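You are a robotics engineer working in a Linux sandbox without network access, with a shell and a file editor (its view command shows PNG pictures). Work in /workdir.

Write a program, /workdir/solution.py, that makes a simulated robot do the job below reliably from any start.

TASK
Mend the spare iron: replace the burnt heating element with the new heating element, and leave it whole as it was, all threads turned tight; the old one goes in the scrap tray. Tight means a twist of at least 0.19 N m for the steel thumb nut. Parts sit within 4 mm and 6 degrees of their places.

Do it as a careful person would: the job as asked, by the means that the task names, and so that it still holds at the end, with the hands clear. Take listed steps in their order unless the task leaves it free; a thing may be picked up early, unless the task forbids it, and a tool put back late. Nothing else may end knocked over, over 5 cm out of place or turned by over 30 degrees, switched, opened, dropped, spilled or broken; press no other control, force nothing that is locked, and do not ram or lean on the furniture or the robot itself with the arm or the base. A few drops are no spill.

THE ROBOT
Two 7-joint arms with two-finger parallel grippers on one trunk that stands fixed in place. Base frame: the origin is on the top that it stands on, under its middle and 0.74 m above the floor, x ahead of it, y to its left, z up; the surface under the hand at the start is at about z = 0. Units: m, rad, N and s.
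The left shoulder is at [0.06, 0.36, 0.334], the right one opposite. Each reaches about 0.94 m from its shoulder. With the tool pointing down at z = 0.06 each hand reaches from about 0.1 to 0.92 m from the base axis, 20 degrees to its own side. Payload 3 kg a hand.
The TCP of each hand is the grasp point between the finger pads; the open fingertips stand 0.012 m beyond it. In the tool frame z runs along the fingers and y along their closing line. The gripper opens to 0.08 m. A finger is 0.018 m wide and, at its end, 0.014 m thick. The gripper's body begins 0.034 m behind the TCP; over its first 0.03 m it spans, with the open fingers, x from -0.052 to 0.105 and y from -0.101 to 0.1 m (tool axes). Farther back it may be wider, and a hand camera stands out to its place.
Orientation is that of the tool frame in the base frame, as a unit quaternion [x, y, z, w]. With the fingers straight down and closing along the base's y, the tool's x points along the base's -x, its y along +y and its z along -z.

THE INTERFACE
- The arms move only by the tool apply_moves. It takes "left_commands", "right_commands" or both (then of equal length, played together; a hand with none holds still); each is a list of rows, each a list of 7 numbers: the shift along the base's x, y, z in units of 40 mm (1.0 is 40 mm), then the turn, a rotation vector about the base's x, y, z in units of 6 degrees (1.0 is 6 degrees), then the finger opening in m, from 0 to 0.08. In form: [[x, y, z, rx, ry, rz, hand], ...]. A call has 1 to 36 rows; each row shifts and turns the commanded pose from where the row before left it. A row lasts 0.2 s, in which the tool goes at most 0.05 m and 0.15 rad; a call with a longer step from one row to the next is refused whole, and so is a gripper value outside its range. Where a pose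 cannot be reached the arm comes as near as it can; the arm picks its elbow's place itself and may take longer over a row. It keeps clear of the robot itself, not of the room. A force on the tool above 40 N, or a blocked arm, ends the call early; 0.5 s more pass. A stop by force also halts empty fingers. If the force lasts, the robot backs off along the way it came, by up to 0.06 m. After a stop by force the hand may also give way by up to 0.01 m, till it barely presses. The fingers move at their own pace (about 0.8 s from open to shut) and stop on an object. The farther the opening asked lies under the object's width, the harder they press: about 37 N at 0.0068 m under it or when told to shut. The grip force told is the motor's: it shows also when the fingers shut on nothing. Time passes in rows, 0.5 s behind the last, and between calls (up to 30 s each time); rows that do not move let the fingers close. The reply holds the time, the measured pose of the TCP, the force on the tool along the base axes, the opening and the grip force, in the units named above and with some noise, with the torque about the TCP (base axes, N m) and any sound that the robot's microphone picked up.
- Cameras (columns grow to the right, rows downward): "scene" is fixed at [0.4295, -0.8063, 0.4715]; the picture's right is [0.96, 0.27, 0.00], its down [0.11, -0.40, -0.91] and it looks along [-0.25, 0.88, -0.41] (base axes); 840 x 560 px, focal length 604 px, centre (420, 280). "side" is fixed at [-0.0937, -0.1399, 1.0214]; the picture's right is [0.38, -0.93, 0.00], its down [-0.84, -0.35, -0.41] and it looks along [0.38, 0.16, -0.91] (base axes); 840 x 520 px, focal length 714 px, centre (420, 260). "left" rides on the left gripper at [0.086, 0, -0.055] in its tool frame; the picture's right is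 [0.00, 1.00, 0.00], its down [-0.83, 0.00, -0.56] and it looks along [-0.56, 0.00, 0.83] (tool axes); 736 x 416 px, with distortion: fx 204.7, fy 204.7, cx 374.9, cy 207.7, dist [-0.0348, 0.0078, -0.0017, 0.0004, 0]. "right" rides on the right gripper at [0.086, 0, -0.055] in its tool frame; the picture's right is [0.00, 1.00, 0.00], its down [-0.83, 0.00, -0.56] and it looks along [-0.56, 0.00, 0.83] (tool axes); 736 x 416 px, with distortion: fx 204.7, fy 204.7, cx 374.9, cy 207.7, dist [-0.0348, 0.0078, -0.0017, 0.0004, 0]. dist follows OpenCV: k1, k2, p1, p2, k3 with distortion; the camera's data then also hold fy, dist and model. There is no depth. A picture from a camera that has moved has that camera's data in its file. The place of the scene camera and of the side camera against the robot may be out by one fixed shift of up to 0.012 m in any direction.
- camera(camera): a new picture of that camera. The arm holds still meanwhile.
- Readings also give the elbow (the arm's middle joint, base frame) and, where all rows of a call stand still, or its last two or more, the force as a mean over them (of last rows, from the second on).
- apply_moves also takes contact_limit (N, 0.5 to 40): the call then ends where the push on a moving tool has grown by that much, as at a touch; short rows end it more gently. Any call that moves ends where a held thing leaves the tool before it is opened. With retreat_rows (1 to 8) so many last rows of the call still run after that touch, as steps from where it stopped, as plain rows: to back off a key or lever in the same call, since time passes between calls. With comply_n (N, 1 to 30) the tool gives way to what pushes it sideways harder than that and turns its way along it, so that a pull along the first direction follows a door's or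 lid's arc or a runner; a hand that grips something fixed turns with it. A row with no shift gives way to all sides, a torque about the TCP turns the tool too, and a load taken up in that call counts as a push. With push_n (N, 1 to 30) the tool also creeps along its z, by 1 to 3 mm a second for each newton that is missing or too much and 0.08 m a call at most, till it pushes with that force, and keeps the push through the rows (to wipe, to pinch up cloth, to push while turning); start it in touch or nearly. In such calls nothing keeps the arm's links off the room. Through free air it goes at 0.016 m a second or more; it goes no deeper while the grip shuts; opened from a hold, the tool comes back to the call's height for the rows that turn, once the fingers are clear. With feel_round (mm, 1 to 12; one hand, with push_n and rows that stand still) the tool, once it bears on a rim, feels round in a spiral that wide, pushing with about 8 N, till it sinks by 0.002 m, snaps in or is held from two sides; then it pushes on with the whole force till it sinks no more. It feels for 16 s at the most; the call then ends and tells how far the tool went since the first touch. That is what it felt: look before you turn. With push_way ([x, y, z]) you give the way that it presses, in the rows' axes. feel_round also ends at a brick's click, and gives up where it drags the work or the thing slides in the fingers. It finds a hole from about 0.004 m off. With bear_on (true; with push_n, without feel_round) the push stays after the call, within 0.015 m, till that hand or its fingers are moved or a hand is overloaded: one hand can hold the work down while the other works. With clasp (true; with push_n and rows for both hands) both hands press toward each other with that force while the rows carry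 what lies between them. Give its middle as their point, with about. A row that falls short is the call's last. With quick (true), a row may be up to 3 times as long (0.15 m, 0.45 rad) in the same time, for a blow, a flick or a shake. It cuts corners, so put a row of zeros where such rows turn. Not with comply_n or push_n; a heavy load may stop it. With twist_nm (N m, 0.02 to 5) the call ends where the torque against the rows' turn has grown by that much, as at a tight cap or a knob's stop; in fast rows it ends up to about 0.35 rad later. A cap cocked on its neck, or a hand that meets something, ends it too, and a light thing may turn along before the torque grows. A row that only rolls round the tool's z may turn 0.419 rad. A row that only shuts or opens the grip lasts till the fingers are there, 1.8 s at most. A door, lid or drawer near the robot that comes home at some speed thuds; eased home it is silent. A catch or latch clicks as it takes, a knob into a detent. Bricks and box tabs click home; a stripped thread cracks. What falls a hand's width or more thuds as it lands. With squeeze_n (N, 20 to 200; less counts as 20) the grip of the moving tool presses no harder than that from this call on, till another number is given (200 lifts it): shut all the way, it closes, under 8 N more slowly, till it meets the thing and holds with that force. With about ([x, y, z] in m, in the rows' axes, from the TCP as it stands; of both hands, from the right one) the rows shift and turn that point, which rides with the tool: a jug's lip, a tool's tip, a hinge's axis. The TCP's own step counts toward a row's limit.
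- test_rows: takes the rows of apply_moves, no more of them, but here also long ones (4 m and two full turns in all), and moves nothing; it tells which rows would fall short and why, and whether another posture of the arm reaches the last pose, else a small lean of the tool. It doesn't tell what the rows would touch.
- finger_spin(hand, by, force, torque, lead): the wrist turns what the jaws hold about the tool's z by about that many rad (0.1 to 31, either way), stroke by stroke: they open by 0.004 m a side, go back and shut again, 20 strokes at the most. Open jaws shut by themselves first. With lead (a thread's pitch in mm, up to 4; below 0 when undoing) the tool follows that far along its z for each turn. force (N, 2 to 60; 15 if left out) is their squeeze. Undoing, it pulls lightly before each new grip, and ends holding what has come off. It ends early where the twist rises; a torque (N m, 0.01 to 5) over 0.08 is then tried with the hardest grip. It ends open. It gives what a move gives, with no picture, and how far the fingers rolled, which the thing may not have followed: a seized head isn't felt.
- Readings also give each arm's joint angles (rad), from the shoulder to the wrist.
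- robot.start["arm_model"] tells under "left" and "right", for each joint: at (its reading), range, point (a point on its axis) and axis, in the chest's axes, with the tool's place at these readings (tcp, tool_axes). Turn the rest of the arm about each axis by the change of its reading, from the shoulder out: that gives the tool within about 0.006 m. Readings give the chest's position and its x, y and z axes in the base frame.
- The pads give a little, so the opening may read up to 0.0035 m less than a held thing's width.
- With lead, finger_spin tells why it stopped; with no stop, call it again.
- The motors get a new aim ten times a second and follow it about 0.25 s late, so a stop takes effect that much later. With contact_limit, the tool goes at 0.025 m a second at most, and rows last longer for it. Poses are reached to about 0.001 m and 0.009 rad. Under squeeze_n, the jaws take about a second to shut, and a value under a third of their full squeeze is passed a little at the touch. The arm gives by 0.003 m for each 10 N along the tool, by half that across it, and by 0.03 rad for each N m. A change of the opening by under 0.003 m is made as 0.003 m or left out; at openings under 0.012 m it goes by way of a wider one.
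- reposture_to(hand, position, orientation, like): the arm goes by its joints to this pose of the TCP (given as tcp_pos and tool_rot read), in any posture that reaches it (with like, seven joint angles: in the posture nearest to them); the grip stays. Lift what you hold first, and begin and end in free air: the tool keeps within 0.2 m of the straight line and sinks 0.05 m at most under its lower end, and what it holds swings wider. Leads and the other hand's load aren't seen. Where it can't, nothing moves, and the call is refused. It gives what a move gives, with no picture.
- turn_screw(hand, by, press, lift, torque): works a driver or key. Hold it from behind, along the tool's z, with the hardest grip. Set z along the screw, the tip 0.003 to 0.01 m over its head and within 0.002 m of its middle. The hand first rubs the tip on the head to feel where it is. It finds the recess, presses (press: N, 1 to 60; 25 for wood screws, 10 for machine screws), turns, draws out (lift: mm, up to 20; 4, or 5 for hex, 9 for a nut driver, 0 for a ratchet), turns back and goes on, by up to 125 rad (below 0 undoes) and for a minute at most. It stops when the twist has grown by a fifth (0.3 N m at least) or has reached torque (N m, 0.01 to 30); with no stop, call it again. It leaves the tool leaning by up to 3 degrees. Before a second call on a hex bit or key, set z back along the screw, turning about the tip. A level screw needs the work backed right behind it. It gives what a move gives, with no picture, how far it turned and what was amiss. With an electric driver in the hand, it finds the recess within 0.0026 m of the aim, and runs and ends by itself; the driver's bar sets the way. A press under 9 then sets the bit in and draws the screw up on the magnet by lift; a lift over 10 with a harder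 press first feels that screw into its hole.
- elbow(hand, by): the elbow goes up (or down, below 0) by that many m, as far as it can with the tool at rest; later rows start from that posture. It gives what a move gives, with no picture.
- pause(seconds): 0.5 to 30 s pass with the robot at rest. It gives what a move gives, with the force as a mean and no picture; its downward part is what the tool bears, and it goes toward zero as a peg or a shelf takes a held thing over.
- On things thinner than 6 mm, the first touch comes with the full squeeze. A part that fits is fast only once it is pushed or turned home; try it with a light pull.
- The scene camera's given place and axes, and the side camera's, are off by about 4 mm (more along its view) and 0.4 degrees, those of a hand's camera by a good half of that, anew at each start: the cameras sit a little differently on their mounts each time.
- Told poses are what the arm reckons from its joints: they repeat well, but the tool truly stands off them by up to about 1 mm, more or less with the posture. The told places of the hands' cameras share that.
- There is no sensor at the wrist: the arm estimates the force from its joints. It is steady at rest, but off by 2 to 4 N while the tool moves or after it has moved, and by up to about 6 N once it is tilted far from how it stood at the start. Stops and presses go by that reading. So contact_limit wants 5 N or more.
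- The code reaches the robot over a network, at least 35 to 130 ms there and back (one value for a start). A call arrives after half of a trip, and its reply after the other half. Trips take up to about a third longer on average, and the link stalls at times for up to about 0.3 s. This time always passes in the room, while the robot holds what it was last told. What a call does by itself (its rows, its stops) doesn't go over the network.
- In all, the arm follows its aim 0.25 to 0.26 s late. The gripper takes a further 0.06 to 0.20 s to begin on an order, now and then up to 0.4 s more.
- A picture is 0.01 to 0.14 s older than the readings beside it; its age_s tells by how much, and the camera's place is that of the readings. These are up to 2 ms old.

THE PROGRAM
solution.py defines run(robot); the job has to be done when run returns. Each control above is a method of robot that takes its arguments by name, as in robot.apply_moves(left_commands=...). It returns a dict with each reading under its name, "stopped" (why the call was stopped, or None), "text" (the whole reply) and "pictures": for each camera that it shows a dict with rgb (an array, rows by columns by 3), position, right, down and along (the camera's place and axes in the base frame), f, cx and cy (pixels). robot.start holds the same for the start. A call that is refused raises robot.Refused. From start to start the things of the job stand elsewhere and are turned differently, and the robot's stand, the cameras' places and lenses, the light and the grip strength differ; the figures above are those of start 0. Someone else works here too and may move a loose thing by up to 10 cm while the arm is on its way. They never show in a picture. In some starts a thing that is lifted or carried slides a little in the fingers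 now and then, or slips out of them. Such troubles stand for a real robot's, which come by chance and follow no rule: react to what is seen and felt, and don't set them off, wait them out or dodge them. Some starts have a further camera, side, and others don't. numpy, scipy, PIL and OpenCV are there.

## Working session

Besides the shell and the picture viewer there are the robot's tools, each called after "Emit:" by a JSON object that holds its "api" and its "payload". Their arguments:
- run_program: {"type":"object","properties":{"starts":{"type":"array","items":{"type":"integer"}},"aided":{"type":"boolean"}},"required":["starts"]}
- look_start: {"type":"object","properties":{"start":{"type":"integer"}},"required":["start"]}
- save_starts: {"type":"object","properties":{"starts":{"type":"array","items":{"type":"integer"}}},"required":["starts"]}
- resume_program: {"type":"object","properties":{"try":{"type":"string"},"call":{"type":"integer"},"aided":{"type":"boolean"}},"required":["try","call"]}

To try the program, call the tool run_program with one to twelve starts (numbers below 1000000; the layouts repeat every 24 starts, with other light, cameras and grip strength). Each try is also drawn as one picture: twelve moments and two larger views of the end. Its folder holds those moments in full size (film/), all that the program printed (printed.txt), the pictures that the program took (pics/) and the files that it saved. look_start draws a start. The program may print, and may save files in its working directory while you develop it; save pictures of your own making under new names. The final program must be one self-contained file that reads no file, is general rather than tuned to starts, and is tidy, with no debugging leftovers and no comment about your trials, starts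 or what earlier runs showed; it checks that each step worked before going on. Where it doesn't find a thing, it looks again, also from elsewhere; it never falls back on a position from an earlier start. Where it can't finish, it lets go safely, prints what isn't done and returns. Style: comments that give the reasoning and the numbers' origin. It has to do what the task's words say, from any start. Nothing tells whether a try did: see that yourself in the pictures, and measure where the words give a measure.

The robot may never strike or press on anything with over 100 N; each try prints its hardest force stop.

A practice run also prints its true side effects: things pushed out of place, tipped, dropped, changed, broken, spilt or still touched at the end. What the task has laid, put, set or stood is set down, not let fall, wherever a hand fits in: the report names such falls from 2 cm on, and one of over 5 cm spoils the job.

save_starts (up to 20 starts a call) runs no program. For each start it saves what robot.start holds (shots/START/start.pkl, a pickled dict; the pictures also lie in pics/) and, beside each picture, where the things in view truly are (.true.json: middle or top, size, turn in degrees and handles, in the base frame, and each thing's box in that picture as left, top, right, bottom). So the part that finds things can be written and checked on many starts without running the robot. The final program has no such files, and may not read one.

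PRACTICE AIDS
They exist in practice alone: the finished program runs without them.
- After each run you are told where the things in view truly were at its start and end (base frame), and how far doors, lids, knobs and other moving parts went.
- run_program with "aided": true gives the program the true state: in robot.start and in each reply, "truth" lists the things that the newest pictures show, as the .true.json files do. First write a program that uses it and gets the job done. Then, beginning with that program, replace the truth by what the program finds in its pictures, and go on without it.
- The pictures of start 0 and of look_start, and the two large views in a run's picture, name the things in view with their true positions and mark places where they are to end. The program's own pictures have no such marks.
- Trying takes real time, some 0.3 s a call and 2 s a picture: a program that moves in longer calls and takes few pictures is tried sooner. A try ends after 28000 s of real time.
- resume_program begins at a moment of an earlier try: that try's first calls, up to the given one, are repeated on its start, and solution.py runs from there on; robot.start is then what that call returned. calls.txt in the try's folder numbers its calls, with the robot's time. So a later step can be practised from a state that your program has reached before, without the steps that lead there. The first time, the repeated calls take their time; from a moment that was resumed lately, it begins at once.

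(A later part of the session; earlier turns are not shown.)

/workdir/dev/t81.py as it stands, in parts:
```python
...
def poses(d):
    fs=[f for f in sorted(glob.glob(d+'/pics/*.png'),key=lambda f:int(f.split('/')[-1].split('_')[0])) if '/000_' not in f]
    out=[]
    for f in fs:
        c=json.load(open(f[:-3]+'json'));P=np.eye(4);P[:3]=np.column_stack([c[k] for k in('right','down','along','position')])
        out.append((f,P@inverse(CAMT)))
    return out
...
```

Emit:
{"api": "run_program", "payload": {"starts": [157,131,164,165,166,167,168,169,170,171,172,173]}}

```text
start 157: the program ran to its end; ended at 2111 s after 683 calls; force stops 0; side effects: none; picture: runs/043_start157/film.png
truly, at the start (base frame, m): heating element middle [0.246, -0.296, 0.019], turned -99.0 degrees; iron cover middle [0.235, -0.047, 0.044], turned -90.0 degrees; iron handle middle [0.235, -0.041, 0.089], turned -90.0 degrees; steel thumb nut middle [0.235, 0.008, 0.134], turned -90.0 degrees; steel thumb nut middle [0.235, -0.09, 0.134], turned -90.0 degrees; scrap top [0.267, 0.233, 0.004], turned -105.0 degrees; spare iron leaflet middle [0.515, -0.051, 0.133], turned -94.0 degrees; spare part board middle [0.296, -0.311, 0.004], turned -94.0 degrees; spare iron sole middle [0.235, -0.05, 0.074], turned -90.0 degrees; repair mat middle [0.235, -0.05, 0.008], turned -90.0 degrees; scrap tray middle [0.267, 0.233, 0.015], turned -105.0 degrees
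truly, at the end (base frame, m): heating element middle [0.234, -0.035, 0.029], turned -89.0 degrees; iron cover middle [0.234, -0.045, 0.044], turned -90.0 degrees; iron handle middle [0.234, -0.038, 0.089], turned -89.0 degrees; steel thumb nut middle [0.233, 0.011, 0.134], turned 80.0 degrees; steel thumb nut middle [0.234, -0.087, 0.134], turned 11.0 degrees; burnt heating element middle [0.263, 0.221, 0.015], turned -105.0 degrees; scrap top [0.267, 0.233, 0.004], turned -105.0 degrees; olive t-shirt middle [0.372, -0.546, 0.049], its own corners (two of the hem, then the upper outer ends) [[0.39, -0.625, 0.006], [0.361, -0.53, 0.005], [0.481, -0.617, 0.017], [0.316, -0.61, 0.005]], the middle of its top edge [0.41, -0.463, 0.011], 11% lying open; tee tub middle [0.39, -0.545, 0.04], turned -90.0 degrees; pressing cloth middle [0.167, -0.563, 0.023], its own corners [[0.12, -0.641, 0.026], [0.22, -0.636, 0.01], [0.213, -0.489, 0.03], [0.079, -0.504, 0.029]], 31% lying open; cloth dish middle [0.17, -0.57, 0.013], turned -90.0 degrees; spare part board middle [0.296, -0.311, 0.004], turned -94.0 degrees; door lever middle [0.672, 0.761, 0.281], turned to -0.0 degrees (shut 0.0, open 40.0)
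truly, parts that move: door lever turns from 0 (shut) to 40 (open) degrees: -0 at the start, -0 to -0 on the way, -0 at the end

start 131: the program ran to its end; ended at 2289 s after 665 calls; force stops 0; side effects: none; picture: runs/043_start131/film.png
truly, at the start (base frame, m): heating element middle [0.281, -0.391, 0.019], turned -164.0 degrees; iron cover middle [0.235, -0.097, 0.044], turned -90.0 degrees; iron handle middle [0.235, -0.091, 0.089], turned -90.0 degrees; steel thumb nut middle [0.235, -0.042, 0.134], turned -90.0 degrees; steel thumb nut middle [0.235, -0.14, 0.134], turned -90.0 degrees; scrap top [0.304, 0.215, 0.004], turned -89.0 degrees; spare iron leaflet middle [0.505, -0.101, 0.133], turned -91.0 degrees; olive t-shirt middle [0.373, -0.596, 0.049], its own corners (two of the hem, then the upper outer ends) [[0.39, -0.675, 0.006], [0.361, -0.58, 0.005], [0.481, -0.667, 0.017], [0.317, -0.66, 0.005]], the middle of its top edge [0.41, -0.513, 0.011], 11% lying open; spare part board middle [0.286, -0.354, 0.004], turned -88.0 degrees; tee tub middle [0.39, -0.595, 0.04], turned -90.0 degrees; scrap tray middle [0.304, 0.215, 0.015], turned -89.0 degrees; spare iron sole middle [0.235, -0.1, 0.074], turned -90.0 degrees; repair mat middle [0.235, -0.1, 0.008], turned -90.0 degrees
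truly, at the end (base frame, m): heating element middle [0.234, -0.087, 0.029], turned -90.0 degrees; iron cover middle [0.234, -0.096, 0.044], turned -90.0 degrees; iron handle middle [0.234, -0.09, 0.089], turned -90.0 degrees; steel thumb nut middle [0.234, -0.041, 0.134], turned -71.0 degrees; steel thumb nut middle [0.233, -0.139, 0.134], turned 130.0 degrees; burnt heating element middle [0.304, 0.202, 0.015], turned -89.0 degrees; scrap top [0.304, 0.215, 0.004], turned -89.0 degrees; olive t-shirt middle [0.373, -0.596, 0.049], its own corners (two of the hem, then the upper outer ends) [[0.39, -0.675, 0.006], [0.361, -0.58, 0.005], [0.481, -0.667, 0.017], [0.317, -0.66, 0.005]], the middle of its top edge [0.41, -0.513, 0.011], 11% lying open; tee tub middle [0.39, -0.595, 0.04], turned -90.0 degrees; pressing cloth middle [0.168, -0.613, 0.023], its own corners [[0.121, -0.691, 0.026], [0.22, -0.686, 0.01], [0.213, -0.539, 0.03], [0.079, -0.554, 0.029]], 31% lying open; cloth dish middle [0.17, -0.62, 0.013], turned -90.0 degrees; spare part board middle [0.286, -0.354, 0.004], turned -88.0 degrees; door lever middle [0.672, 0.712, 0.281], turned to -0.0 degrees (shut 0.0, open 40.0)
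truly, parts that move: door lever turns from 0 (shut) to 40 (open) degrees: -0 at the start, -0 to -0 on the way, -0 at the end

start 164: the program ran to its end; ended at 2117 s after 665 calls; force stops 0; side effects: none; picture: runs/043_start164/film.png
truly, at the start (base frame, m): heating element middle [0.274, -0.383, 0.017], turned 155.0 degrees; iron cover middle [0.285, -0.097, 0.044], turned -90.0 degrees; iron handle middle [0.285, -0.091, 0.089], turned -90.0 degrees; steel thumb nut middle [0.285, -0.042, 0.134], turned -90.0 degrees; steel thumb nut middle [0.285, -0.14, 0.134], turned -90.0 degrees; scrap top [0.368, 0.173, 0.004], turned -94.0 degrees; spare part board middle [0.365, -0.36, 0.004], turned -90.0 degrees; spare iron leaflet middle [0.573, -0.125, 0.133], turned -87.0 degrees; olive t-shirt middle [0.423, -0.596, 0.049], its own corners (two of the hem, then the upper outer ends) [[0.44, -0.675, 0.006], [0.411, -0.58, 0.005], [0.531, -0.667, 0.017], [0.367, -0.66, 0.005]], the middle of its top edge [0.46, -0.513, 0.011], 11% lying open; tee tub middle [0.44, -0.595, 0.04], turned -90.0 degrees; scrap tray middle [0.368, 0.173, 0.015], turned -94.0 degrees; spare iron sole middle [0.285, -0.1, 0.074], turned -90.0 degrees
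truly, at the end (base frame, m): heating element middle [0.284, -0.089, 0.029], turned -90.0 degrees; iron cover middle [0.284, -0.097, 0.044], turned -90.0 degrees; iron handle middle [0.284, -0.091, 0.089], turned -90.0 degrees; steel thumb nut middle [0.283, -0.042, 0.134], turned -52.0 degrees; steel thumb nut middle [0.284, -0.14, 0.134], turned 55.0 degrees; burnt heating element middle [0.367, 0.16, 0.015], turned -94.0 degrees; scrap top [0.368, 0.173, 0.004], turned -94.0 degrees; olive t-shirt middle [0.423, -0.596, 0.049], its own corners (two of the hem, then the upper outer ends) [[0.44, -0.675, 0.006], [0.411, -0.58, 0.005], [0.531, -0.667, 0.017], [0.367, -0.66, 0.005]], the middle of its top edge [0.46, -0.513, 0.011], 11% lying open; tee tub middle [0.44, -0.595, 0.04], turned -90.0 degrees; pressing cloth middle [0.218, -0.613, 0.023], its own corners [[0.171, -0.691, 0.026], [0.27, -0.686, 0.01], [0.263, -0.538, 0.03], [0.129, -0.554, 0.029]], 31% lying open; cloth dish middle [0.22, -0.62, 0.013], turned -90.0 degrees; spare part board middle [0.365, -0.36, 0.004], turned -90.0 degrees

start 165: the program ran to its end; ended at 2476 s after 801 calls; force stops 0; side effects: none; picture: runs/043_start165/film.png
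truly, at the start (base frame, m): heating element middle [0.238, -0.253, 0.019], turned -178.0 degrees; iron cover middle [0.235, -0.047, 0.044], turned -90.0 degrees; iron handle middle [0.235, -0.041, 0.089], turned -90.0 degrees; steel thumb nut middle [0.235, 0.008, 0.134], turned -90.0 degrees; steel thumb nut middle [0.235, -0.09, 0.134], turned -90.0 degrees; scrap top [0.273, 0.218, 0.004], turned -82.0 degrees; spare iron leaflet middle [0.51, -0.067, 0.133], turned -86.0 degrees; spare part board middle [0.32, -0.3, 0.004], turned -86.0 degrees; olive t-shirt middle [0.372, -0.546, 0.049], its own corners (two of the hem, then the upper outer ends) [[0.39, -0.625, 0.006], [0.361, -0.53, 0.005], [0.481, -0.617, 0.017], [0.316, -0.61, 0.005]], the middle of its top edge [0.41, -0.463, 0.011], 11% lying open; scrap tray middle [0.273, 0.218, 0.015], turned -82.0 degrees; tee tub middle [0.39, -0.545, 0.04], turned -90.0 degrees
truly, at the end (base frame, m): heating element middle [0.234, -0.036, 0.029], turned -90.0 degrees; iron cover middle [0.234, -0.045, 0.044], turned -90.0 degrees; iron handle middle [0.234, -0.039, 0.089], turned -90.0 degrees; steel thumb nut middle [0.234, 0.011, 0.134], turned 177.0 degrees; steel thumb nut middle [0.234, -0.087, 0.134], turned -122.0 degrees; burnt heating element middle [0.287, 0.207, 0.015], turned -82.0 degrees; scrap top [0.273, 0.218, 0.004], turned -82.0 degrees; olive t-shirt middle [0.372, -0.546, 0.049], its own corners (two of the hem, then the upper outer ends) [[0.39, -0.625, 0.006], [0.361, -0.53, 0.005], [0.481, -0.617, 0.017], [0.316, -0.61, 0.005]], the middle of its top edge [0.41, -0.463, 0.011], 11% lying open; tee tub middle [0.39, -0.545, 0.04], turned -90.0 degrees; pressing cloth middle [0.167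, -0.563, 0.023], its own corners [[0.12, -0.641, 0.026], [0.22, -0.636, 0.01], [0.213, -0.489, 0.03], [0.079, -0.504, 0.029]], 31% lying open; cloth dish middle [0.17, -0.57, 0.013], turned -90.0 degrees; spare part board middle [0.32, -0.3, 0.004], turned -86.0 degrees; door lever middle [0.672, 0.761, 0.281], turned to -0.0 degrees (shut 0.0, open 40.0)
truly, parts that move: door lever turns from 0 (shut) to 40 (open) degrees: -0 at the start, -0 to -0 on the way, -0 at the end

start 166: the program ran to its end; ended at 2078 s after 668 calls; force stops 0; side effects: none; picture: runs/043_start166/film.png
truly, at the start (base frame, m): heating element middle [0.357, -0.408, 0.019], turned 156.0 degrees; iron cover middle [0.285, -0.097, 0.044], turned -90.0 degrees; iron handle middle [0.285, -0.091, 0.089], turned -90.0 degrees; steel thumb nut middle [0.285, -0.042, 0.134], turned -90.0 degrees; steel thumb nut middle [0.285, -0.14, 0.134], turned -90.0 degrees; scrap top [0.347, 0.203, 0.004], turned -84.0 degrees; scrap tray middle [0.347, 0.203, 0.015], turned -84.0 degrees; spare iron leaflet middle [0.573, -0.166, 0.133], turned -87.0 degrees; spare part board middle [0.36, -0.365, 0.004], turned -82.0 degrees; olive t-shirt middle [0.423, -0.596, 0.049], its own corners (two of the hem, then the upper outer ends) [[0.44, -0.675, 0.006], [0.411, -0.58, 0.005], [0.531, -0.667, 0.017], [0.367, -0.66, 0.005]], the middle of its top edge [0.46, -0.513, 0.011], 11% lying open; spare iron sole middle [0.285, -0.1, 0.074], turned -90.0 degrees; repair mat middle [0.285, -0.1, 0.008], turned -90.0 degrees; tee tub middle [0.44, -0.595, 0.04], turned -90.0 degrees
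truly, at the end (base frame, m): heating element middle [0.284, -0.087, 0.029], turned -89.0 degrees; iron cover middle [0.284, -0.096, 0.044], turned -90.0 degrees; iron handle middle [0.285, -0.09, 0.089], turned -89.0 degrees; steel thumb nut middle [0.284, -0.041, 0.134], turned -174.0 degrees; steel thumb nut middle [0.285, -0.139, 0.134], turned 8.0 degrees; burnt heating element middle [0.348, 0.19, 0.015], turned -84.0 degrees; scrap top [0.347, 0.203, 0.004], turned -84.0 degrees; olive t-shirt middle [0.423, -0.596, 0.049], its own corners (two of the hem, then the upper outer ends) [[0.44, -0.675, 0.006], [0.411, -0.58, 0.005], [0.531, -0.667, 0.017], [0.367, -0.66, 0.005]], the middle of its top edge [0.46, -0.513, 0.011], 11% lying open; tee tub middle [0.44, -0.595, 0.04], turned -90.0 degrees; pressing cloth middle [0.218, -0.613, 0.023], its own corners [[0.171, -0.691, 0.026], [0.27, -0.686, 0.01], [0.263, -0.538, 0.03], [0.129, -0.554, 0.029]], 31% lying open; cloth dish middle [0.22, -0.62, 0.013], turned -90.0 degrees; spare part board middle [0.36, -0.365, 0.004], turned -82.0 degrees

start 167: the program ran to its end; ended at 1951 s after 630 calls; force stops 0; side effects: none; picture: runs/043_start167/film.png
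truly, at the start (base frame, m): heating element middle [0.272, -0.323, 0.019], turned -165.0 degrees; iron cover middle [0.285, -0.097, 0.044], turned -90.0 degrees; iron handle middle [0.285, -0.091, 0.089], turned -90.0 degrees; steel thumb nut middle [0.285, -0.042, 0.134], turned -90.0 degrees; steel thumb nut middle [0.285, -0.14, 0.134], turned -90.0 degrees; scrap top [0.342, 0.197, 0.004], turned -101.0 degrees; spare iron leaflet middle [0.558, -0.096, 0.133], turned -93.0 degrees; scrap tray middle [0.342, 0.197, 0.015], turned -101.0 degrees; spare part board middle [0.326, -0.367, 0.004], turned -97.0 degrees; spare iron sole middle [0.285, -0.1, 0.074], turned -90.0 degrees; olive t-shirt middle [0.422, -0.596, 0.049], its own corners (two of the hem, then the upper outer ends) [[0.44, -0.675, 0.006], [0.411, -0.58, 0.005], [0.531, -0.667, 0.017], [0.366, -0.66, 0.005]], the middle of its top edge [0.46, -0.513, 0.011], 11% lying open; repair mat middle [0.285, -0.1, 0.008], turned -90.0 degrees
truly, at the end (base frame, m): heating element middle [0.283, -0.086, 0.029], turned -89.0 degrees; iron cover middle [0.283, -0.096, 0.044], turned -90.0 degrees; iron handle middle [0.283, -0.091, 0.089], turned -90.0 degrees; steel thumb nut middle [0.283, -0.041, 0.134], turned -60.0 degrees; steel thumb nut middle [0.284, -0.139, 0.134], turned -3.0 degrees; burnt heating element middle [0.34, 0.184, 0.015], turned -101.0 degrees; scrap top [0.342, 0.197, 0.004], turned -101.0 degrees; olive t-shirt middle [0.422, -0.596, 0.049], its own corners (two of the hem, then the upper outer ends) [[0.44, -0.675, 0.006], [0.411, -0.58, 0.005], [0.531, -0.667, 0.017], [0.366, -0.66, 0.005]], the middle of its top edge [0.46, -0.513, 0.011], 11% lying open; tee tub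 middle [0.44, -0.595, 0.04], turned -90.0 degrees; pressing cloth middle [0.217, -0.613, 0.023], its own corners [[0.17, -0.691, 0.026], [0.27, -0.686, 0.01], [0.263, -0.539, 0.03], [0.129, -0.554, 0.029]], 31% lying open; cloth dish middle [0.22, -0.62, 0.013], turned -90.0 degrees; spare part board middle [0.326, -0.367, 0.004], turned -97.0 degrees
truly, parts that move: door lever turns from 0 (shut) to 40 (open) degrees: -0 at the start, -0 to -0 on the way, -0 at the end

start 168: the program ran to its end; ended at 2209 s after 734 calls; force stops 0; side effects: none; picture: runs/043_start168/film.png
truly, at the start (base frame, m): heating element middle [0.257, -0.294, 0.019], turned 140.0 degrees; iron cover middle [0.235, -0.047, 0.044], turned -90.0 degrees; iron handle middle [0.235, -0.041, 0.089], turned -90.0 degrees; steel thumb nut middle [0.235, 0.008, 0.134], turned -90.0 degrees; steel thumb nut middle [0.235, -0.09, 0.134], turned -90.0 degrees; scrap top [0.274, 0.247, 0.004], turned -108.0 degrees; spare iron leaflet middle [0.516, -0.062, 0.133], turned -89.0 degrees; scrap tray middle [0.274, 0.247, 0.015], turned -108.0 degrees; spare part board middle [0.291, -0.321, 0.004], turned -92.0 degrees; olive t-shirt middle [0.373, -0.546, 0.049], its own corners (two of the hem, then the upper outer ends) [[0.39, -0.625, 0.006], [0.361, -0.53, 0.005], [0.481, -0.617, 0.017], [0.317, -0.61, 0.005]], the middle of its top edge [0.41, -0.463, 0.011], 11% lying open; tee tub middle [0.39, -0.545, 0.04], turned -90.0 degrees; spare iron sole middle [0.235, -0.05, 0.074], turned -90.0 degrees
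truly, at the end (base frame, m): heating element middle [0.234, -0.034, 0.029], turned -90.0 degrees; iron cover middle [0.233, -0.045, 0.044], turned -90.0 degrees; iron handle middle [0.234, -0.038, 0.089], turned -90.0 degrees; steel thumb nut middle [0.234, 0.011, 0.134], turned 110.0 degrees; steel thumb nut middle [0.234, -0.087, 0.134], turned -97.0 degrees; burnt heating element middle [0.27, 0.234, 0.015], turned -109.0 degrees; scrap top [0.274, 0.247, 0.004], turned -108.0 degrees; olive t-shirt middle [0.373, -0.546, 0.049], its own corners (two of the hem, then the upper outer ends) [[0.39, -0.625, 0.006], [0.361, -0.53, 0.005], [0.481, -0.617, 0.017], [0.317, -0.61, 0.005]], the middle of its top edge [0.41, -0.463, 0.011], 11% lying open; tee tub middle [0.39, -0.545, 0.04], turned -90.0 degrees; pressing cloth middle [0.168, -0.563, 0.023], its own corners [[0.121, -0.641, 0.026], [0.22, -0.636, 0.01], [0.213, -0.489, 0.03], [0.079, -0.504, 0.029]], 31% lying open; cloth dish middle [0.17, -0.57, 0.013], turned -90.0 degrees; spare part board middle [0.291, -0.322, 0.004], turned -92.0 degrees; door lever middle [0.672, 0.762, 0.281], turned to -0.0 degrees (shut 0.0, open 40.0)
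truly, parts that move: door lever turns from 0 (shut) to 40 (open) degrees: -0 at the start, -0 to -0 on the way, -0 at the end

start 169: the program ran to its end; ended at 2077 s after 603 calls; force stops 0; side effects: none; picture: runs/043_start169/film.png
truly, at the start (base frame, m): heating element middle [0.334, -0.34, 0.019], turned -74.0 degrees; iron cover middle [0.235, -0.097, 0.044], turned -90.0 degrees; iron handle middle [0.235, -0.091, 0.089], turned -90.0 degrees; steel thumb nut middle [0.235, -0.042, 0.134], turned -90.0 degrees; steel thumb nut middle [0.235, -0.14, 0.134], turned -90.0 degrees; scrap top [0.246, 0.166, 0.004], turned -86.0 degrees; spare iron leaflet middle [0.527, -0.103, 0.133], turned -90.0 degrees; spare iron sole middle [0.235, -0.1, 0.074], turned -90.0 degrees; repair mat middle [0.235, -0.1, 0.008], turned -90.0 degrees; scrap tray middle [0.246, 0.166, 0.015], turned -86.0 degrees; spare part board middle [0.302, -0.354, 0.004], turned -87.0 degrees; olive t-shirt middle [0.373, -0.596, 0.049], its own corners (two of the hem, then the upper outer ends) [[0.39, -0.675, 0.006], [0.361, -0.58, 0.005], [0.481, -0.667, 0.017], [0.317, -0.66, 0.005]], the middle of its top edge [0.41, -0.513, 0.011], 11% lying open
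truly, at the end (base frame, m): heating element middle [0.234, -0.088, 0.029], turned -90.0 degrees; iron cover middle [0.234, -0.097, 0.044], turned -90.0 degrees; iron handle middle [0.234, -0.091, 0.089], turned -90.0 degrees; steel thumb nut middle [0.234, -0.042, 0.134], turned -176.0 degrees; steel thumb nut middle [0.234, -0.14, 0.134], turned 20.0 degrees; burnt heating element middle [0.265, 0.148, 0.015], turned -87.0 degrees; scrap top [0.246, 0.166, 0.004], turned -86.0 degrees; olive t-shirt middle [0.373, -0.596, 0.049], its own corners (two of the hem, then the upper outer ends) [[0.39, -0.675, 0.006], [0.361, -0.58, 0.005], [0.481, -0.667, 0.017], [0.317, -0.66, 0.005]], the middle of its top edge [0.41, -0.513, 0.011], 11% lying open; tee tub middle [0.39, -0.595, 0.04], turned -90.0 degrees; pressing cloth middle [0.168, -0.613, 0.023], its own corners [[0.121, -0.691, 0.026], [0.22, -0.686, 0.01], [0.213, -0.539, 0.03], [0.079, -0.554, 0.029]], 31% lying open; cloth dish middle [0.17, -0.62, 0.013], turned -90.0 degrees; spare part board middle [0.302, -0.354, 0.004], turned -87.0 degrees; door lever middle [0.672, 0.712, 0.281], turned to -0.0 degrees (shut 0.0, open 40.0)
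truly, parts that move: door lever turns from 0 (shut) to 40 (open) degrees: -0 at the start, -0 to -0 on the way, -0 at the end

start 170: the program ran to its end; ended at 2423 s after 738 calls; force stops 0; side effects: none; picture: runs/043_start170/film.png
truly, at the start (base frame, m): heating element middle [0.346, -0.301, 0.019], turned 67.0 degrees; iron cover middle [0.285, -0.047, 0.044], turned -90.0 degrees; iron handle middle [0.285, -0.041, 0.089], turned -90.0 degrees; steel thumb nut middle [0.285, 0.008, 0.134], turned -90.0 degrees; steel thumb nut middle [0.285, -0.09, 0.134], turned -90.0 degrees; scrap top [0.343, 0.261, 0.004], turned -111.0 degrees; spare iron leaflet middle [0.585, -0.05, 0.133], turned -90.0 degrees; scrap tray middle [0.343, 0.261, 0.015], turned -111.0 degrees; spare iron sole middle [0.285, -0.05, 0.074], turned -90.0 degrees; spare part board middle [0.322, -0.309, 0.004], turned -98.0 degrees; repair mat middle [0.285, -0.05, 0.008], turned -90.0 degrees; olive t-shirt middle [0.423, -0.546, 0.049], its own corners (two of the hem, then the upper outer ends) [[0.44, -0.625, 0.006], [0.411, -0.53, 0.005], [0.531, -0.617, 0.017], [0.367, -0.61, 0.005]], the middle of its top edge [0.46, -0.463, 0.011], 11% lying open
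truly, at the end (base frame, m): heating element middle [0.283, -0.038, 0.029], turned -91.0 degrees; iron cover middle [0.283, -0.046, 0.044], turned -91.0 degrees; iron handle middle [0.283, -0.04, 0.089], turned -91.0 degrees; steel thumb nut middle [0.284, 0.009, 0.134], turned 82.0 degrees; steel thumb nut middle [0.283, -0.089, 0.134], turned 19.0 degrees; burnt heating element middle [0.339, 0.248, 0.015], turned -111.0 degrees; scrap top [0.343, 0.261, 0.004], turned -111.0 degrees; olive t-shirt middle [0.423, -0.546, 0.049], its own corners (two of the hem, then the upper outer ends) [[0.44, -0.625, 0.006], [0.411, -0.53, 0.005], [0.531, -0.617, 0.017], [0.367, -0.61, 0.005]], the middle of its top edge [0.46, -0.463, 0.011], 11% lying open; tee tub middle [0.44, -0.545, 0.04], turned -90.0 degrees; pressing cloth middle [0.218, -0.563, 0.023], its own corners [[0.171, -0.641, 0.026], [0.27, -0.636, 0.01], [0.263, -0.488, 0.03], [0.129, -0.504, 0.029]], 31% lying open; cloth dish middle [0.22, -0.57, 0.013], turned -90.0 degrees; spare part board middle [0.322, -0.309, 0.004], turned -98.0 degrees

start 171: the program ran to its end; ended at 1801 s after 541 calls; force stops 0; side effects: none; picture: runs/043_start171/film.png
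truly, at the start (base frame, m): heating element middle [0.251, -0.38, 0.019], turned -107.0 degrees; iron cover middle [0.235, -0.097, 0.044], turned -90.0 degrees; iron handle middle [0.235, -0.091, 0.089], turned -90.0 degrees; steel thumb nut middle [0.235, -0.042, 0.134], turned -90.0 degrees; steel thumb nut middle [0.235, -0.14, 0.134], turned -90.0 degrees; scrap top [0.29, 0.199, 0.004], turned -89.0 degrees; spare iron leaflet middle [0.527, -0.061, 0.133], turned -91.0 degrees; spare iron sole middle [0.235, -0.1, 0.074], turned -90.0 degrees; repair mat middle [0.235, -0.1, 0.008], turned -90.0 degrees; olive t-shirt middle [0.372, -0.596, 0.049], its own corners (two of the hem, then the upper outer ends) [[0.39, -0.675, 0.006], [0.361, -0.58, 0.005], [0.481, -0.667, 0.017], [0.316, -0.66, 0.005]], the middle of its top edge [0.41, -0.513, 0.011], 11% lying open; scrap tray middle [0.29, 0.199, 0.015], turned -89.0 degrees; spare part board middle [0.31, -0.357, 0.004], turned -81.0 degrees; tee tub middle [0.39, -0.595, 0.04], turned -90.0 degrees
truly, at the end (base frame, m): heating element middle [0.251, -0.38, 0.019], turned -107.0 degrees; iron cover middle [0.234, -0.097, 0.044], turned -90.0 degrees; iron handle middle [0.234, -0.091, 0.089], turned -90.0 degrees; steel thumb nut middle [0.474, 0.44, 0.009], turned -125.0 degrees; steel thumb nut middle [0.234, -0.14, 0.14], turned 17.0 degrees; scrap top [0.29, 0.199, 0.004], turned -89.0 degrees; olive t-shirt middle [0.372, -0.596, 0.049], its own corners (two of the hem, then the upper outer ends) [[0.39, -0.675, 0.006], [0.361, -0.58, 0.005], [0.481, -0.667, 0.017], [0.316, -0.66, 0.005]], the middle of its top edge [0.41, -0.513, 0.011], 11% lying open; tee tub middle [0.39, -0.595, 0.04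], turned -90.0 degrees; spare iron sole middle [0.234, -0.1, 0.074], turned -90.0 degrees; repair mat middle [0.235, -0.1, 0.008], turned -90.0 degrees; spare iron leaflet middle [0.527, -0.061, 0.133], turned -91.0 degrees; spare part board middle [0.31, -0.357, 0.004], turned -81.0 degrees; pressing cloth middle [0.167, -0.613, 0.023], its own corners [[0.12, -0.691, 0.026], [0.22, -0.686, 0.01], [0.213, -0.539, 0.03], [0.079, -0.554, 0.029]], 31% lying open; cloth dish middle [0.17, -0.62, 0.013], turned -90.0 degrees
Stopped because the front nut is nowhere to be seen. Not done: taking the iron apart; putting the burnt element in the scrap tray; fitting the new element, the cover and the handle; turning the nuts tight; checking the work; drawing the hand back.

start 172: the program ran to its end; ended at 2203 s after 738 calls; force stops 0; side effects: none; picture: runs/043_start172/film.png
truly, at the start (base frame, m): heating element middle [0.272, -0.273, 0.019], turned -160.0 degrees; iron cover middle [0.235, -0.047, 0.044], turned -90.0 degrees; iron handle middle [0.235, -0.041, 0.089], turned -90.0 degrees; steel thumb nut middle [0.235, 0.008, 0.134], turned -90.0 degrees; steel thumb nut middle [0.235, -0.09, 0.134], turned -90.0 degrees; scrap top [0.263, 0.222, 0.004], turned -85.0 degrees; spare iron leaflet middle [0.512, 0.009, 0.133], turned -85.0 degrees; spare part board middle [0.303, -0.318, 0.004], turned -89.0 degrees; scrap tray middle [0.263, 0.222, 0.015], turned -85.0 degrees; spare iron sole middle [0.235, -0.05, 0.074], turned -90.0 degrees; olive t-shirt middle [0.372, -0.546, 0.049], its own corners (two of the hem, then the upper outer ends) [[0.39, -0.625, 0.006], [0.361, -0.53, 0.005], [0.481, -0.617, 0.017], [0.316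, -0.61, 0.005]], the middle of its top edge [0.41, -0.463, 0.011], 11% lying open; repair mat middle [0.235, -0.05, 0.008], turned -90.0 degrees; tee tub middle [0.39, -0.545, 0.04], turned -90.0 degrees
truly, at the end (base frame, m): heating element middle [0.233, -0.036, 0.029], turned -90.0 degrees; iron cover middle [0.234, -0.044, 0.044], turned -90.0 degrees; iron handle middle [0.233, -0.037, 0.089], turned -90.0 degrees; steel thumb nut middle [0.233, 0.012, 0.134], turned -167.0 degrees; steel thumb nut middle [0.233, -0.086, 0.134], turned -38.0 degrees; burnt heating element middle [0.283, 0.205, 0.015], turned -85.0 degrees; scrap top [0.263, 0.222, 0.004], turned -85.0 degrees; olive t-shirt middle [0.372, -0.546, 0.049], its own corners (two of the hem, then the upper outer ends) [[0.39, -0.625, 0.006], [0.361, -0.53, 0.005], [0.481, -0.617, 0.017], [0.316, -0.61, 0.005]], the middle of its top edge [0.41, -0.463, 0.011], 11% lying open; tee tub middle [0.39, -0.545, 0.04], turned -90.0 degrees; pressing cloth middle [0.167, -0.563, 0.023], its own corners [[0.12, -0.641, 0.026], [0.22, -0.636, 0.01], [0.213, -0.489, 0.03], [0.079, -0.504, 0.029]], 31% lying open; cloth dish middle [0.17, -0.57, 0.013], turned -90.0 degrees; spare part board middle [0.303, -0.318, 0.004], turned -89.0 degrees; door lever middle [0.672, 0.761, 0.281], turned to -0.0 degrees (shut 0.0, open 40.0)
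truly, parts that move: door lever turns from 0 (shut) to 40 (open) degrees: -0 at the start, -0 to -0 on the way, -0 at the end

start 173: the program ran to its end; ended at 1900 s after 605 calls; force stops 0; side effects: none; picture: runs/043_start173/film.png
truly, at the start (base frame, m): heating element middle [0.352, -0.384, 0.019], turned -88.0 degrees; iron cover middle [0.335, -0.097, 0.044], turned -90.0 degrees; iron handle middle [0.335, -0.091, 0.089], turned -90.0 degrees; steel thumb nut middle [0.335, -0.042, 0.134], turned -90.0 degrees; steel thumb nut middle [0.335, -0.14, 0.134], turned -90.0 degrees; scrap top [0.396, 0.179, 0.004], turned -84.0 degrees; spare iron leaflet middle [0.597, -0.071, 0.133], turned -89.0 degrees; spare part board middle [0.399, -0.357, 0.004], turned -79.0 degrees; scrap tray middle [0.396, 0.179, 0.015], turned -84.0 degrees; olive t-shirt middle [0.473, -0.596, 0.049], its own corners (two of the hem, then the upper outer ends) [[0.49, -0.675, 0.006], [0.461, -0.58, 0.005], [0.581, -0.667, 0.017], [0.417, -0.66, 0.005]], the middle of its top edge [0.51, -0.513, 0.011], 11% lying open; tee tub middle [0.49, -0.595, 0.04], turned -90.0 degrees; spare iron sole middle [0.335, -0.1, 0.074], turned -90.0 degrees; pressing cloth middle [0.268, -0.613, 0.023], its own corners [[0.221, -0.691, 0.026], [0.32, -0.686, 0.01], [0.313, -0.538, 0.03], [0.179, -0.554, 0.029]], 31% lying open; repair mat middle [0.335, -0.1, 0.008], turned -90.0 degrees; cloth dish middle [0.27, -0.62, 0.013], turned -90.0 degrees
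truly, at the end (base frame, m): heating element middle [0.334, -0.088, 0.029], turned -90.0 degrees; iron cover middle [0.334, -0.097, 0.044], turned -90.0 degrees; iron handle middle [0.334, -0.092, 0.089], turned -90.0 degrees; steel thumb nut middle [0.334, -0.042, 0.134], turned -75.0 degrees; steel thumb nut middle [0.334, -0.14, 0.134], turned 93.0 degrees; burnt heating element middle [0.398, 0.166, 0.015], turned -84.0 degrees; scrap top [0.396, 0.179, 0.004], turned -84.0 degrees; olive t-shirt middle [0.473, -0.596, 0.049], its own corners (two of the hem, then the upper outer ends) [[0.49, -0.675, 0.006], [0.461, -0.58, 0.005], [0.581, -0.667, 0.017], [0.417, -0.66, 0.005]], the middle of its top edge [0.51, -0.513, 0.011], 11% lying open; pressing cloth middle [0.268, -0.613, 0.023], its own corners [[0.221, -0.691, 0.026], [0.32, -0.686, 0.01], [0.313, -0.538, 0.03], [0.179, -0.554, 0.029]], 31% lying open; tee tub middle [0.49, -0.595, 0.04], turned -90.0 degrees; cloth dish middle [0.27, -0.62, 0.013], turned -90.0 degrees; spare part board middle [0.399, -0.357, 0.004], turned -79.0 degrees
```

```bash
cd /workdir; cmp solution.py dev/final_043.py && echo same; ls runs | tail -15; cat dev/t81.py; cat dev/sh.py
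```

```text
same
040_start157
041_start157
042_start157
043_start131
043_start157
043_start164
043_start165
043_start166
043_start167
043_start168
043_start169
043_start170
043_start171
043_start172
043_start173
import sys,glob,json
sys.path.insert(0,'/workdir/dev')
from lib import *
def poses(d):
    fs=[f for f in sorted(glob.glob(d+'/pics/*.png'),key=lambda f:int(f.split('/')[-1].split('_')[0])) if '/000_' not in f]
    out=[]
    for f in fs:
        c=json.load(open(f[:-3]+'json'));P=np.eye(4);P[:3]=np.column_stack([c[k] for k in('right','down','along','position')])
        out.append((f,P@inverse(CAMT)))
    return out
if __name__=='__main__':
  for d in sorted(glob.glob('/workdir/runs/'+sys.argv[1]+'*')):
    ps=poses(d)
    print(d[-3:],len(ps),[(k+1,f.split('_')[-1][0],*(P[:2,3]*100).round().astype(int).tolist()) for k,(f,P) in enumerate(ps) if abs(P[2,3]-.24)<.002])
# sh.py DIR first last [step] [cols] [scale]: sheet of the k-th camera calls' pictures (k from 1)
import sys,glob,json,cv2,numpy as np
d=sys.argv[1];fs=[f for f in sorted(glob.glob(d+'/pics/*.png'),key=lambda f:int(f.split('/')[-1].split('_')[0])) if '/000_' not in f]
ks=eval(sys.argv[2]);cols=int(sys.argv[3]) if len(sys.argv)>3 else 2;sc=float(sys.argv[4]) if len(sys.argv)>4 else 1
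ims=[]
for k in ks:
    im=cv2.imread(fs[k-1]);j=json.load(open(fs[k-1][:-3]+'json'))
    im=cv2.resize(im,None,fx=sc,fy=sc,interpolation=cv2.INTER_AREA)
    cv2.putText(im,f"{k} {np.round(j['position'],3).tolist()}",(3,14),0,.45,(0,255,255));ims.append(im)
while len(ims)%cols:ims.append(ims[0]*0)
cv2.imwrite('/workdir/dev/a.jpg',np.vstack([np.hstack(ims[r:r+cols]) for r in range(0,len(ims),cols)]),[1,88])
```

```bash
cd /workdir/dev; python3 t81.py 043 2>&1 | tail -60; cat t82.py
```

```text
131 157 [(120, 'l', 30, 21), (121, 'l', 30, 21), (122, 'l', 30, 21), (155, 'l', 30, 22)]
157 156 [(93, 'l', 27, 15), (94, 'l', 27, 15), (95, 'l', 27, 15), (154, 'l', 27, 15)]
164 153 [(151, 'l', 37, 17)]
165 182 [(27, 'l', 27, 14), (28, 'l', 27, 14), (29, 'l', 27, 14), (37, 'l', 27, 14), (38, 'l', 27, 14), (39, 'l', 27, 14), (92, 'r', 33, -31), (180, 'l', 27, 14)]
166 156 [(154, 'l', 35, 20)]
167 151 [(149, 'l', 34, 20)]
168 164 [(162, 'l', 27, 17)]
169 142 [(140, 'l', 25, 17)]
170 179 [(29, 'l', 34, 26), (30, 'l', 34, 26), (31, 'l', 34, 26), (177, 'l', 34, 26)]
171 145 [(37, 'l', 29, 20), (38, 'l', 29, 20), (39, 'l', 29, 20), (45, 'l', 23, -14), (50, 'l', 23, -14), (51, 'l', 31, -17), (52, 'l', 23, -14), (53, 'l', 23, -14), (54, 'l', 23, -14), (55, 'l', 46, -14), (56, 'l', 46, -14), (57, 'l', 46, -14), (58, 'l', 46, -14), (59, 'l', 46, -14), (63, 'l', 35, 5), (66, 'l', 35, 5), (67, 'l', 35, 5), (70, 'l', 35, 6), (71, 'l', 35, 5), (72, 'l', 35, 5), (73, 'l', 12, 5), (74, 'l', 12, 5), (75, 'l', 20, 3), (76, 'l', 12, 5), (77, 'l', 12, 6), (78, 'l', 12, 6), (79, 'l', 8, -11), (82, 'l', 29, 20), (83, 'l', 29, 20), (84, 'l', 29, 20), (88, 'l', 22, 0), (91, 'l', 22, 0), (94, 'l', 22, 0), (95, 'l', 22, 0), (98, 'l', 22, 0), (104, 'l', 45, 0), (105, 'l', 45, 0), (106, 'l', 45, 0), (107, 'l',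 45, 0), (110, 'l', 45, 0), (116, 'l', 33, 20), (117, 'l', 33, 20), (118, 'l', 33, 20), (119, 'l', 33, 20), (120, 'l', 28, 14), (121, 'l', 28, 14), (122, 'l', 11, 9), (123, 'l', 11, 9), (124, 'l', 5, 8), (125, 'l', 10, -1), (128, 'l', 10, 2), (129, 'l', 10, 2), (130, 'l', 11, -11), (131, 'l', 9, -13), (134, 'l', 16, -15), (137, 'l', 12, -10), (138, 'l', 12, -10), (139, 'l', 33, -19), (140, 'l', 33, -19), (141, 'l', 33, -19), (142, 'l', 33, -19), (145, 'l', 33, -19)]
172 159 [(157, 'l', 26, 14)]
173 144 [(142, 'l', 40, 18)]
from t81 import *
rows=[]
for n,k in ((142,77),(148,106),(151,96)):
    ps=poses(f'/workdir/runs/035_start{n}')
    print(n,[(i+1,*(P[:3,3]*1000).round().astype(int).tolist()) for i,(f,P) in enumerate(ps) if k-6<=i<=k+(22 if n==148 else 9)])
    ims=[]
    for i in (k-2,k-1,k+2,k+4):
        im=cv2.resize(cv2.imread(ps[i-1][0]),None,fx=.55,fy=.55,interpolation=cv2.INTER_AREA);cv2.putText(im,f'{n}: {i}',(3,14),0,.5,(0,255,255));ims.append(im)
    rows.append(np.hstack(ims))
cv2.imwrite('a.jpg',np.vstack(rows))
```

```bash
cd /workdir/dev; python3 - <<'E'
from t81 import *
ps=poses('/workdir/runs/043_start171')
print([(i+1,*(P[:3,3]*1000).round().astype(int).tolist()) for i,(f,P) in enumerate(ps) if 20<=i<=50])
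E
python3 sh.py /workdir/runs/043_start171 '[29,30,31,32,33,34,35,36,40]' 3 .75; grep -n "finger_spin" /workdir/runs/043_start171/calls.txt | cut -c1-260 | head -20
```

```text
[(21, 234, -43, 148), (22, 233, -43, 184), (23, 472, 441, 66), (24, 474, 440, 57), (25, 234, -141, 192), (26, 234, -141, 143), (27, 234, -141, 144), (28, 234, -141, 144), (29, 234, -140, 144), (30, 235, -140, 144), (31, 234, -141, 145), (32, 234, -141, 146), (33, 234, -140, 146), (34, 234, -140, 146), (35, 234, -140, 149), (36, 234, -141, 149), (37, 292, 197, 240), (38, 292, 197, 240), (39, 292, 197, 240), (40, 234, -140, 233), (41, 234, -141, 233), (42, 234, -141, 233), (43, 268, -126, 209), (44, 297, -235, 208), (45, 234, -141, 240), (46, 196, -18, 158), (47, 156, 52, 119), (48, 228, -191, 158), (49, 267, -121, 208), (50, 234, -140, 241), (51, 309, -168, 239)]
40:40 114.7 s finger_spin
42:42 129.2 s finger_spin
44:44 143.4 s finger_spin
48:48 158.2 s finger_spin
50:50 172.9 s finger_spin
52:52 187.2 s finger_spin
54:54 201.7 s finger_spin
58:58 216.6 s finger_spin
60:60 231.4 s finger_spin
62:62 246.0 s finger_spin
64:64 260.3 s finger_spin
68:68 275.2 s finger_spin
70:70 289.8 s finger_spin
72:72 304.3 s finger_spin
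74:74 329.0 s finger_spin
78:78 352.6 s finger_spin
80:80 375.9 s finger_spin
82:82 396.6 s finger_spin
84:84 416.7 s finger_spin
88:88 435.6 s finger_spin
```

View /workdir/dev/a.jpg

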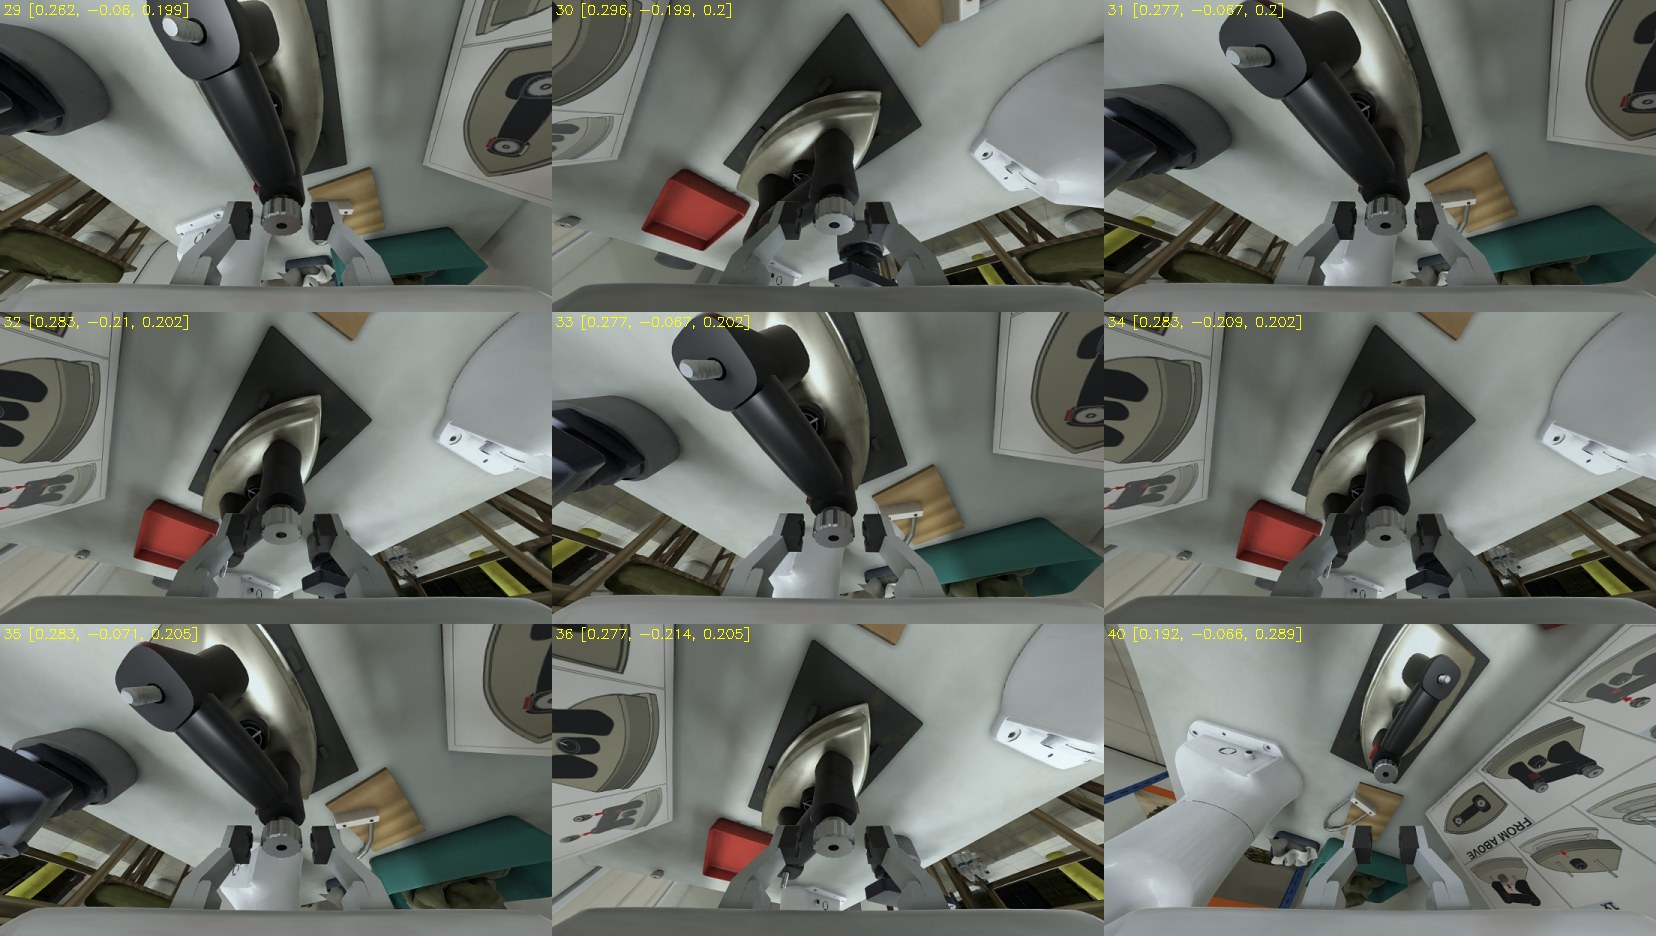

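```bash
cd /workdir/src; wc -l *; grep -n "def " g_job.py f_*.py
```

```text
   97 a_base.py
  114 b_shape.py
  104 c_parts.py
  258 d_see.py
  300 e_arm.py
  218 f_bench.py
  722 g_job.py
 1813 total
g_job.py:42:def misfit(part, pose):
g_job.py:50:    def __init__(self, robot):
g_job.py:64:    def parking(self):
g_job.py:67:    def things(self, *apart):
g_job.py:73:    def seated(self):
g_job.py:78:    def way_to(self, *goals):
g_job.py:84:    def travel(self, *goals):
g_job.py:97:    def duck(self, arm):
g_job.py:112:    def rest(self, arm):
g_job.py:119:    def wake(self, arm):
g_job.py:132:    def outlooks(self, point, heights=(0.24,), yaws=(0, -70, 70, -140, 140)):
g_job.py:143:    def tour(self, thing, span):
g_job.py:152:    def sightings(self, thing, span, guesses, earlier=()):
g_job.py:161:    def glimpses(self, nut):
g_job.py:179:    def find(self, thing, span, guesses, earlier=()):
g_job.py:182:    def find_part(self, part):
g_job.py:210:    def track(self, thing, views, slack=None):
g_job.py:223:    def round_views(self, yaws):
g_job.py:232:    def calibrate(self):
g_job.py:246:    def survey(self):
g_job.py:274:    def recover(self, thing):
g_job.py:299:    def persist(self, step, *arguments):
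g_job.py:313:    def above(self, part, pose):
g_job.py:319:    def leaving(self, part, pose):
g_job.py:324:    def workable(self, arm, part, pose, grip, ease):
g_job.py:337:    def choose(self, arm, part, start, grip, goals, *eases):
g_job.py:347:    def asides(self, part, seats=None):
g_job.py:352:    def free_spots(self, part):
g_job.py:361:    def stopovers(self, part, grip, goals):
g_job.py:366:        def useful(seat):
g_job.py:383:    def plan(self, part, goals):
g_job.py:406:    def reach_round(self, part, grip):
g_job.py:422:    def lift(self, part, grip):
g_job.py:430:    def weigh(self):
g_job.py:454:    def set_down(self, base, seat):
g_job.py:464:    def slip_on(self, seat):
g_job.py:474:        def left():
g_job.py:493:    def put(self, goals):
g_job.py:530:    def bring(self, part, goals, near):
g_job.py:548:    def rise(self, nut):
g_job.py:551:    def stroke(self, nut, way, torque, look):
g_job.py:577:    def unscrew(self, nut):
g_job.py:597:    def tighten(self, nut):
g_job.py:615:    def fasten(self, nut):
g_job.py:627:    def look_over(self, *things):
g_job.py:634:    def scrap_seats(self):
g_job.py:643:    def take_apart(self):
g_job.py:656:    def scrap(self):
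g_job.py:659:    def put_together(self):
g_job.py:664:    def screw_down(self):
g_job.py:672:    def look_in_tray(self):
g_job.py:677:    def check(self):
g_job.py:687:    def mend(self):
g_job.py:700:    def let_go(self):
g_job.py:714:def run(robot):
f_bench.py:19:def clearance(thing, obstacles, enough=0.04):
f_bench.py:30:def route(arm, start, goal, obstacles, opening=None, load=None):
f_bench.py:33:    def room(pose):
f_bench.py:78:def parking_spots(arm, origin):
f_bench.py:86:def room_at(points, obstacles, origin):
f_bench.py:92:def allot_parking(parts, spots, obstacles, taken, origin):
f_bench.py:119:    def __init__(self, pose, width, play=0.018):
f_bench.py:131:    def __init__(self, name, shape, slack=FLAT, grips=(), makeshifts=(), seat=np.eye(4), entry=0.0,
f_bench.py:139:    def laid(self, pose, up, z=0.0):
f_bench.py:146:    def lyings(self, z, slack, sight=UP):
f_bench.py:154:    def tipped(self, grip, tilt):
f_bench.py:162:def make_parts():
```

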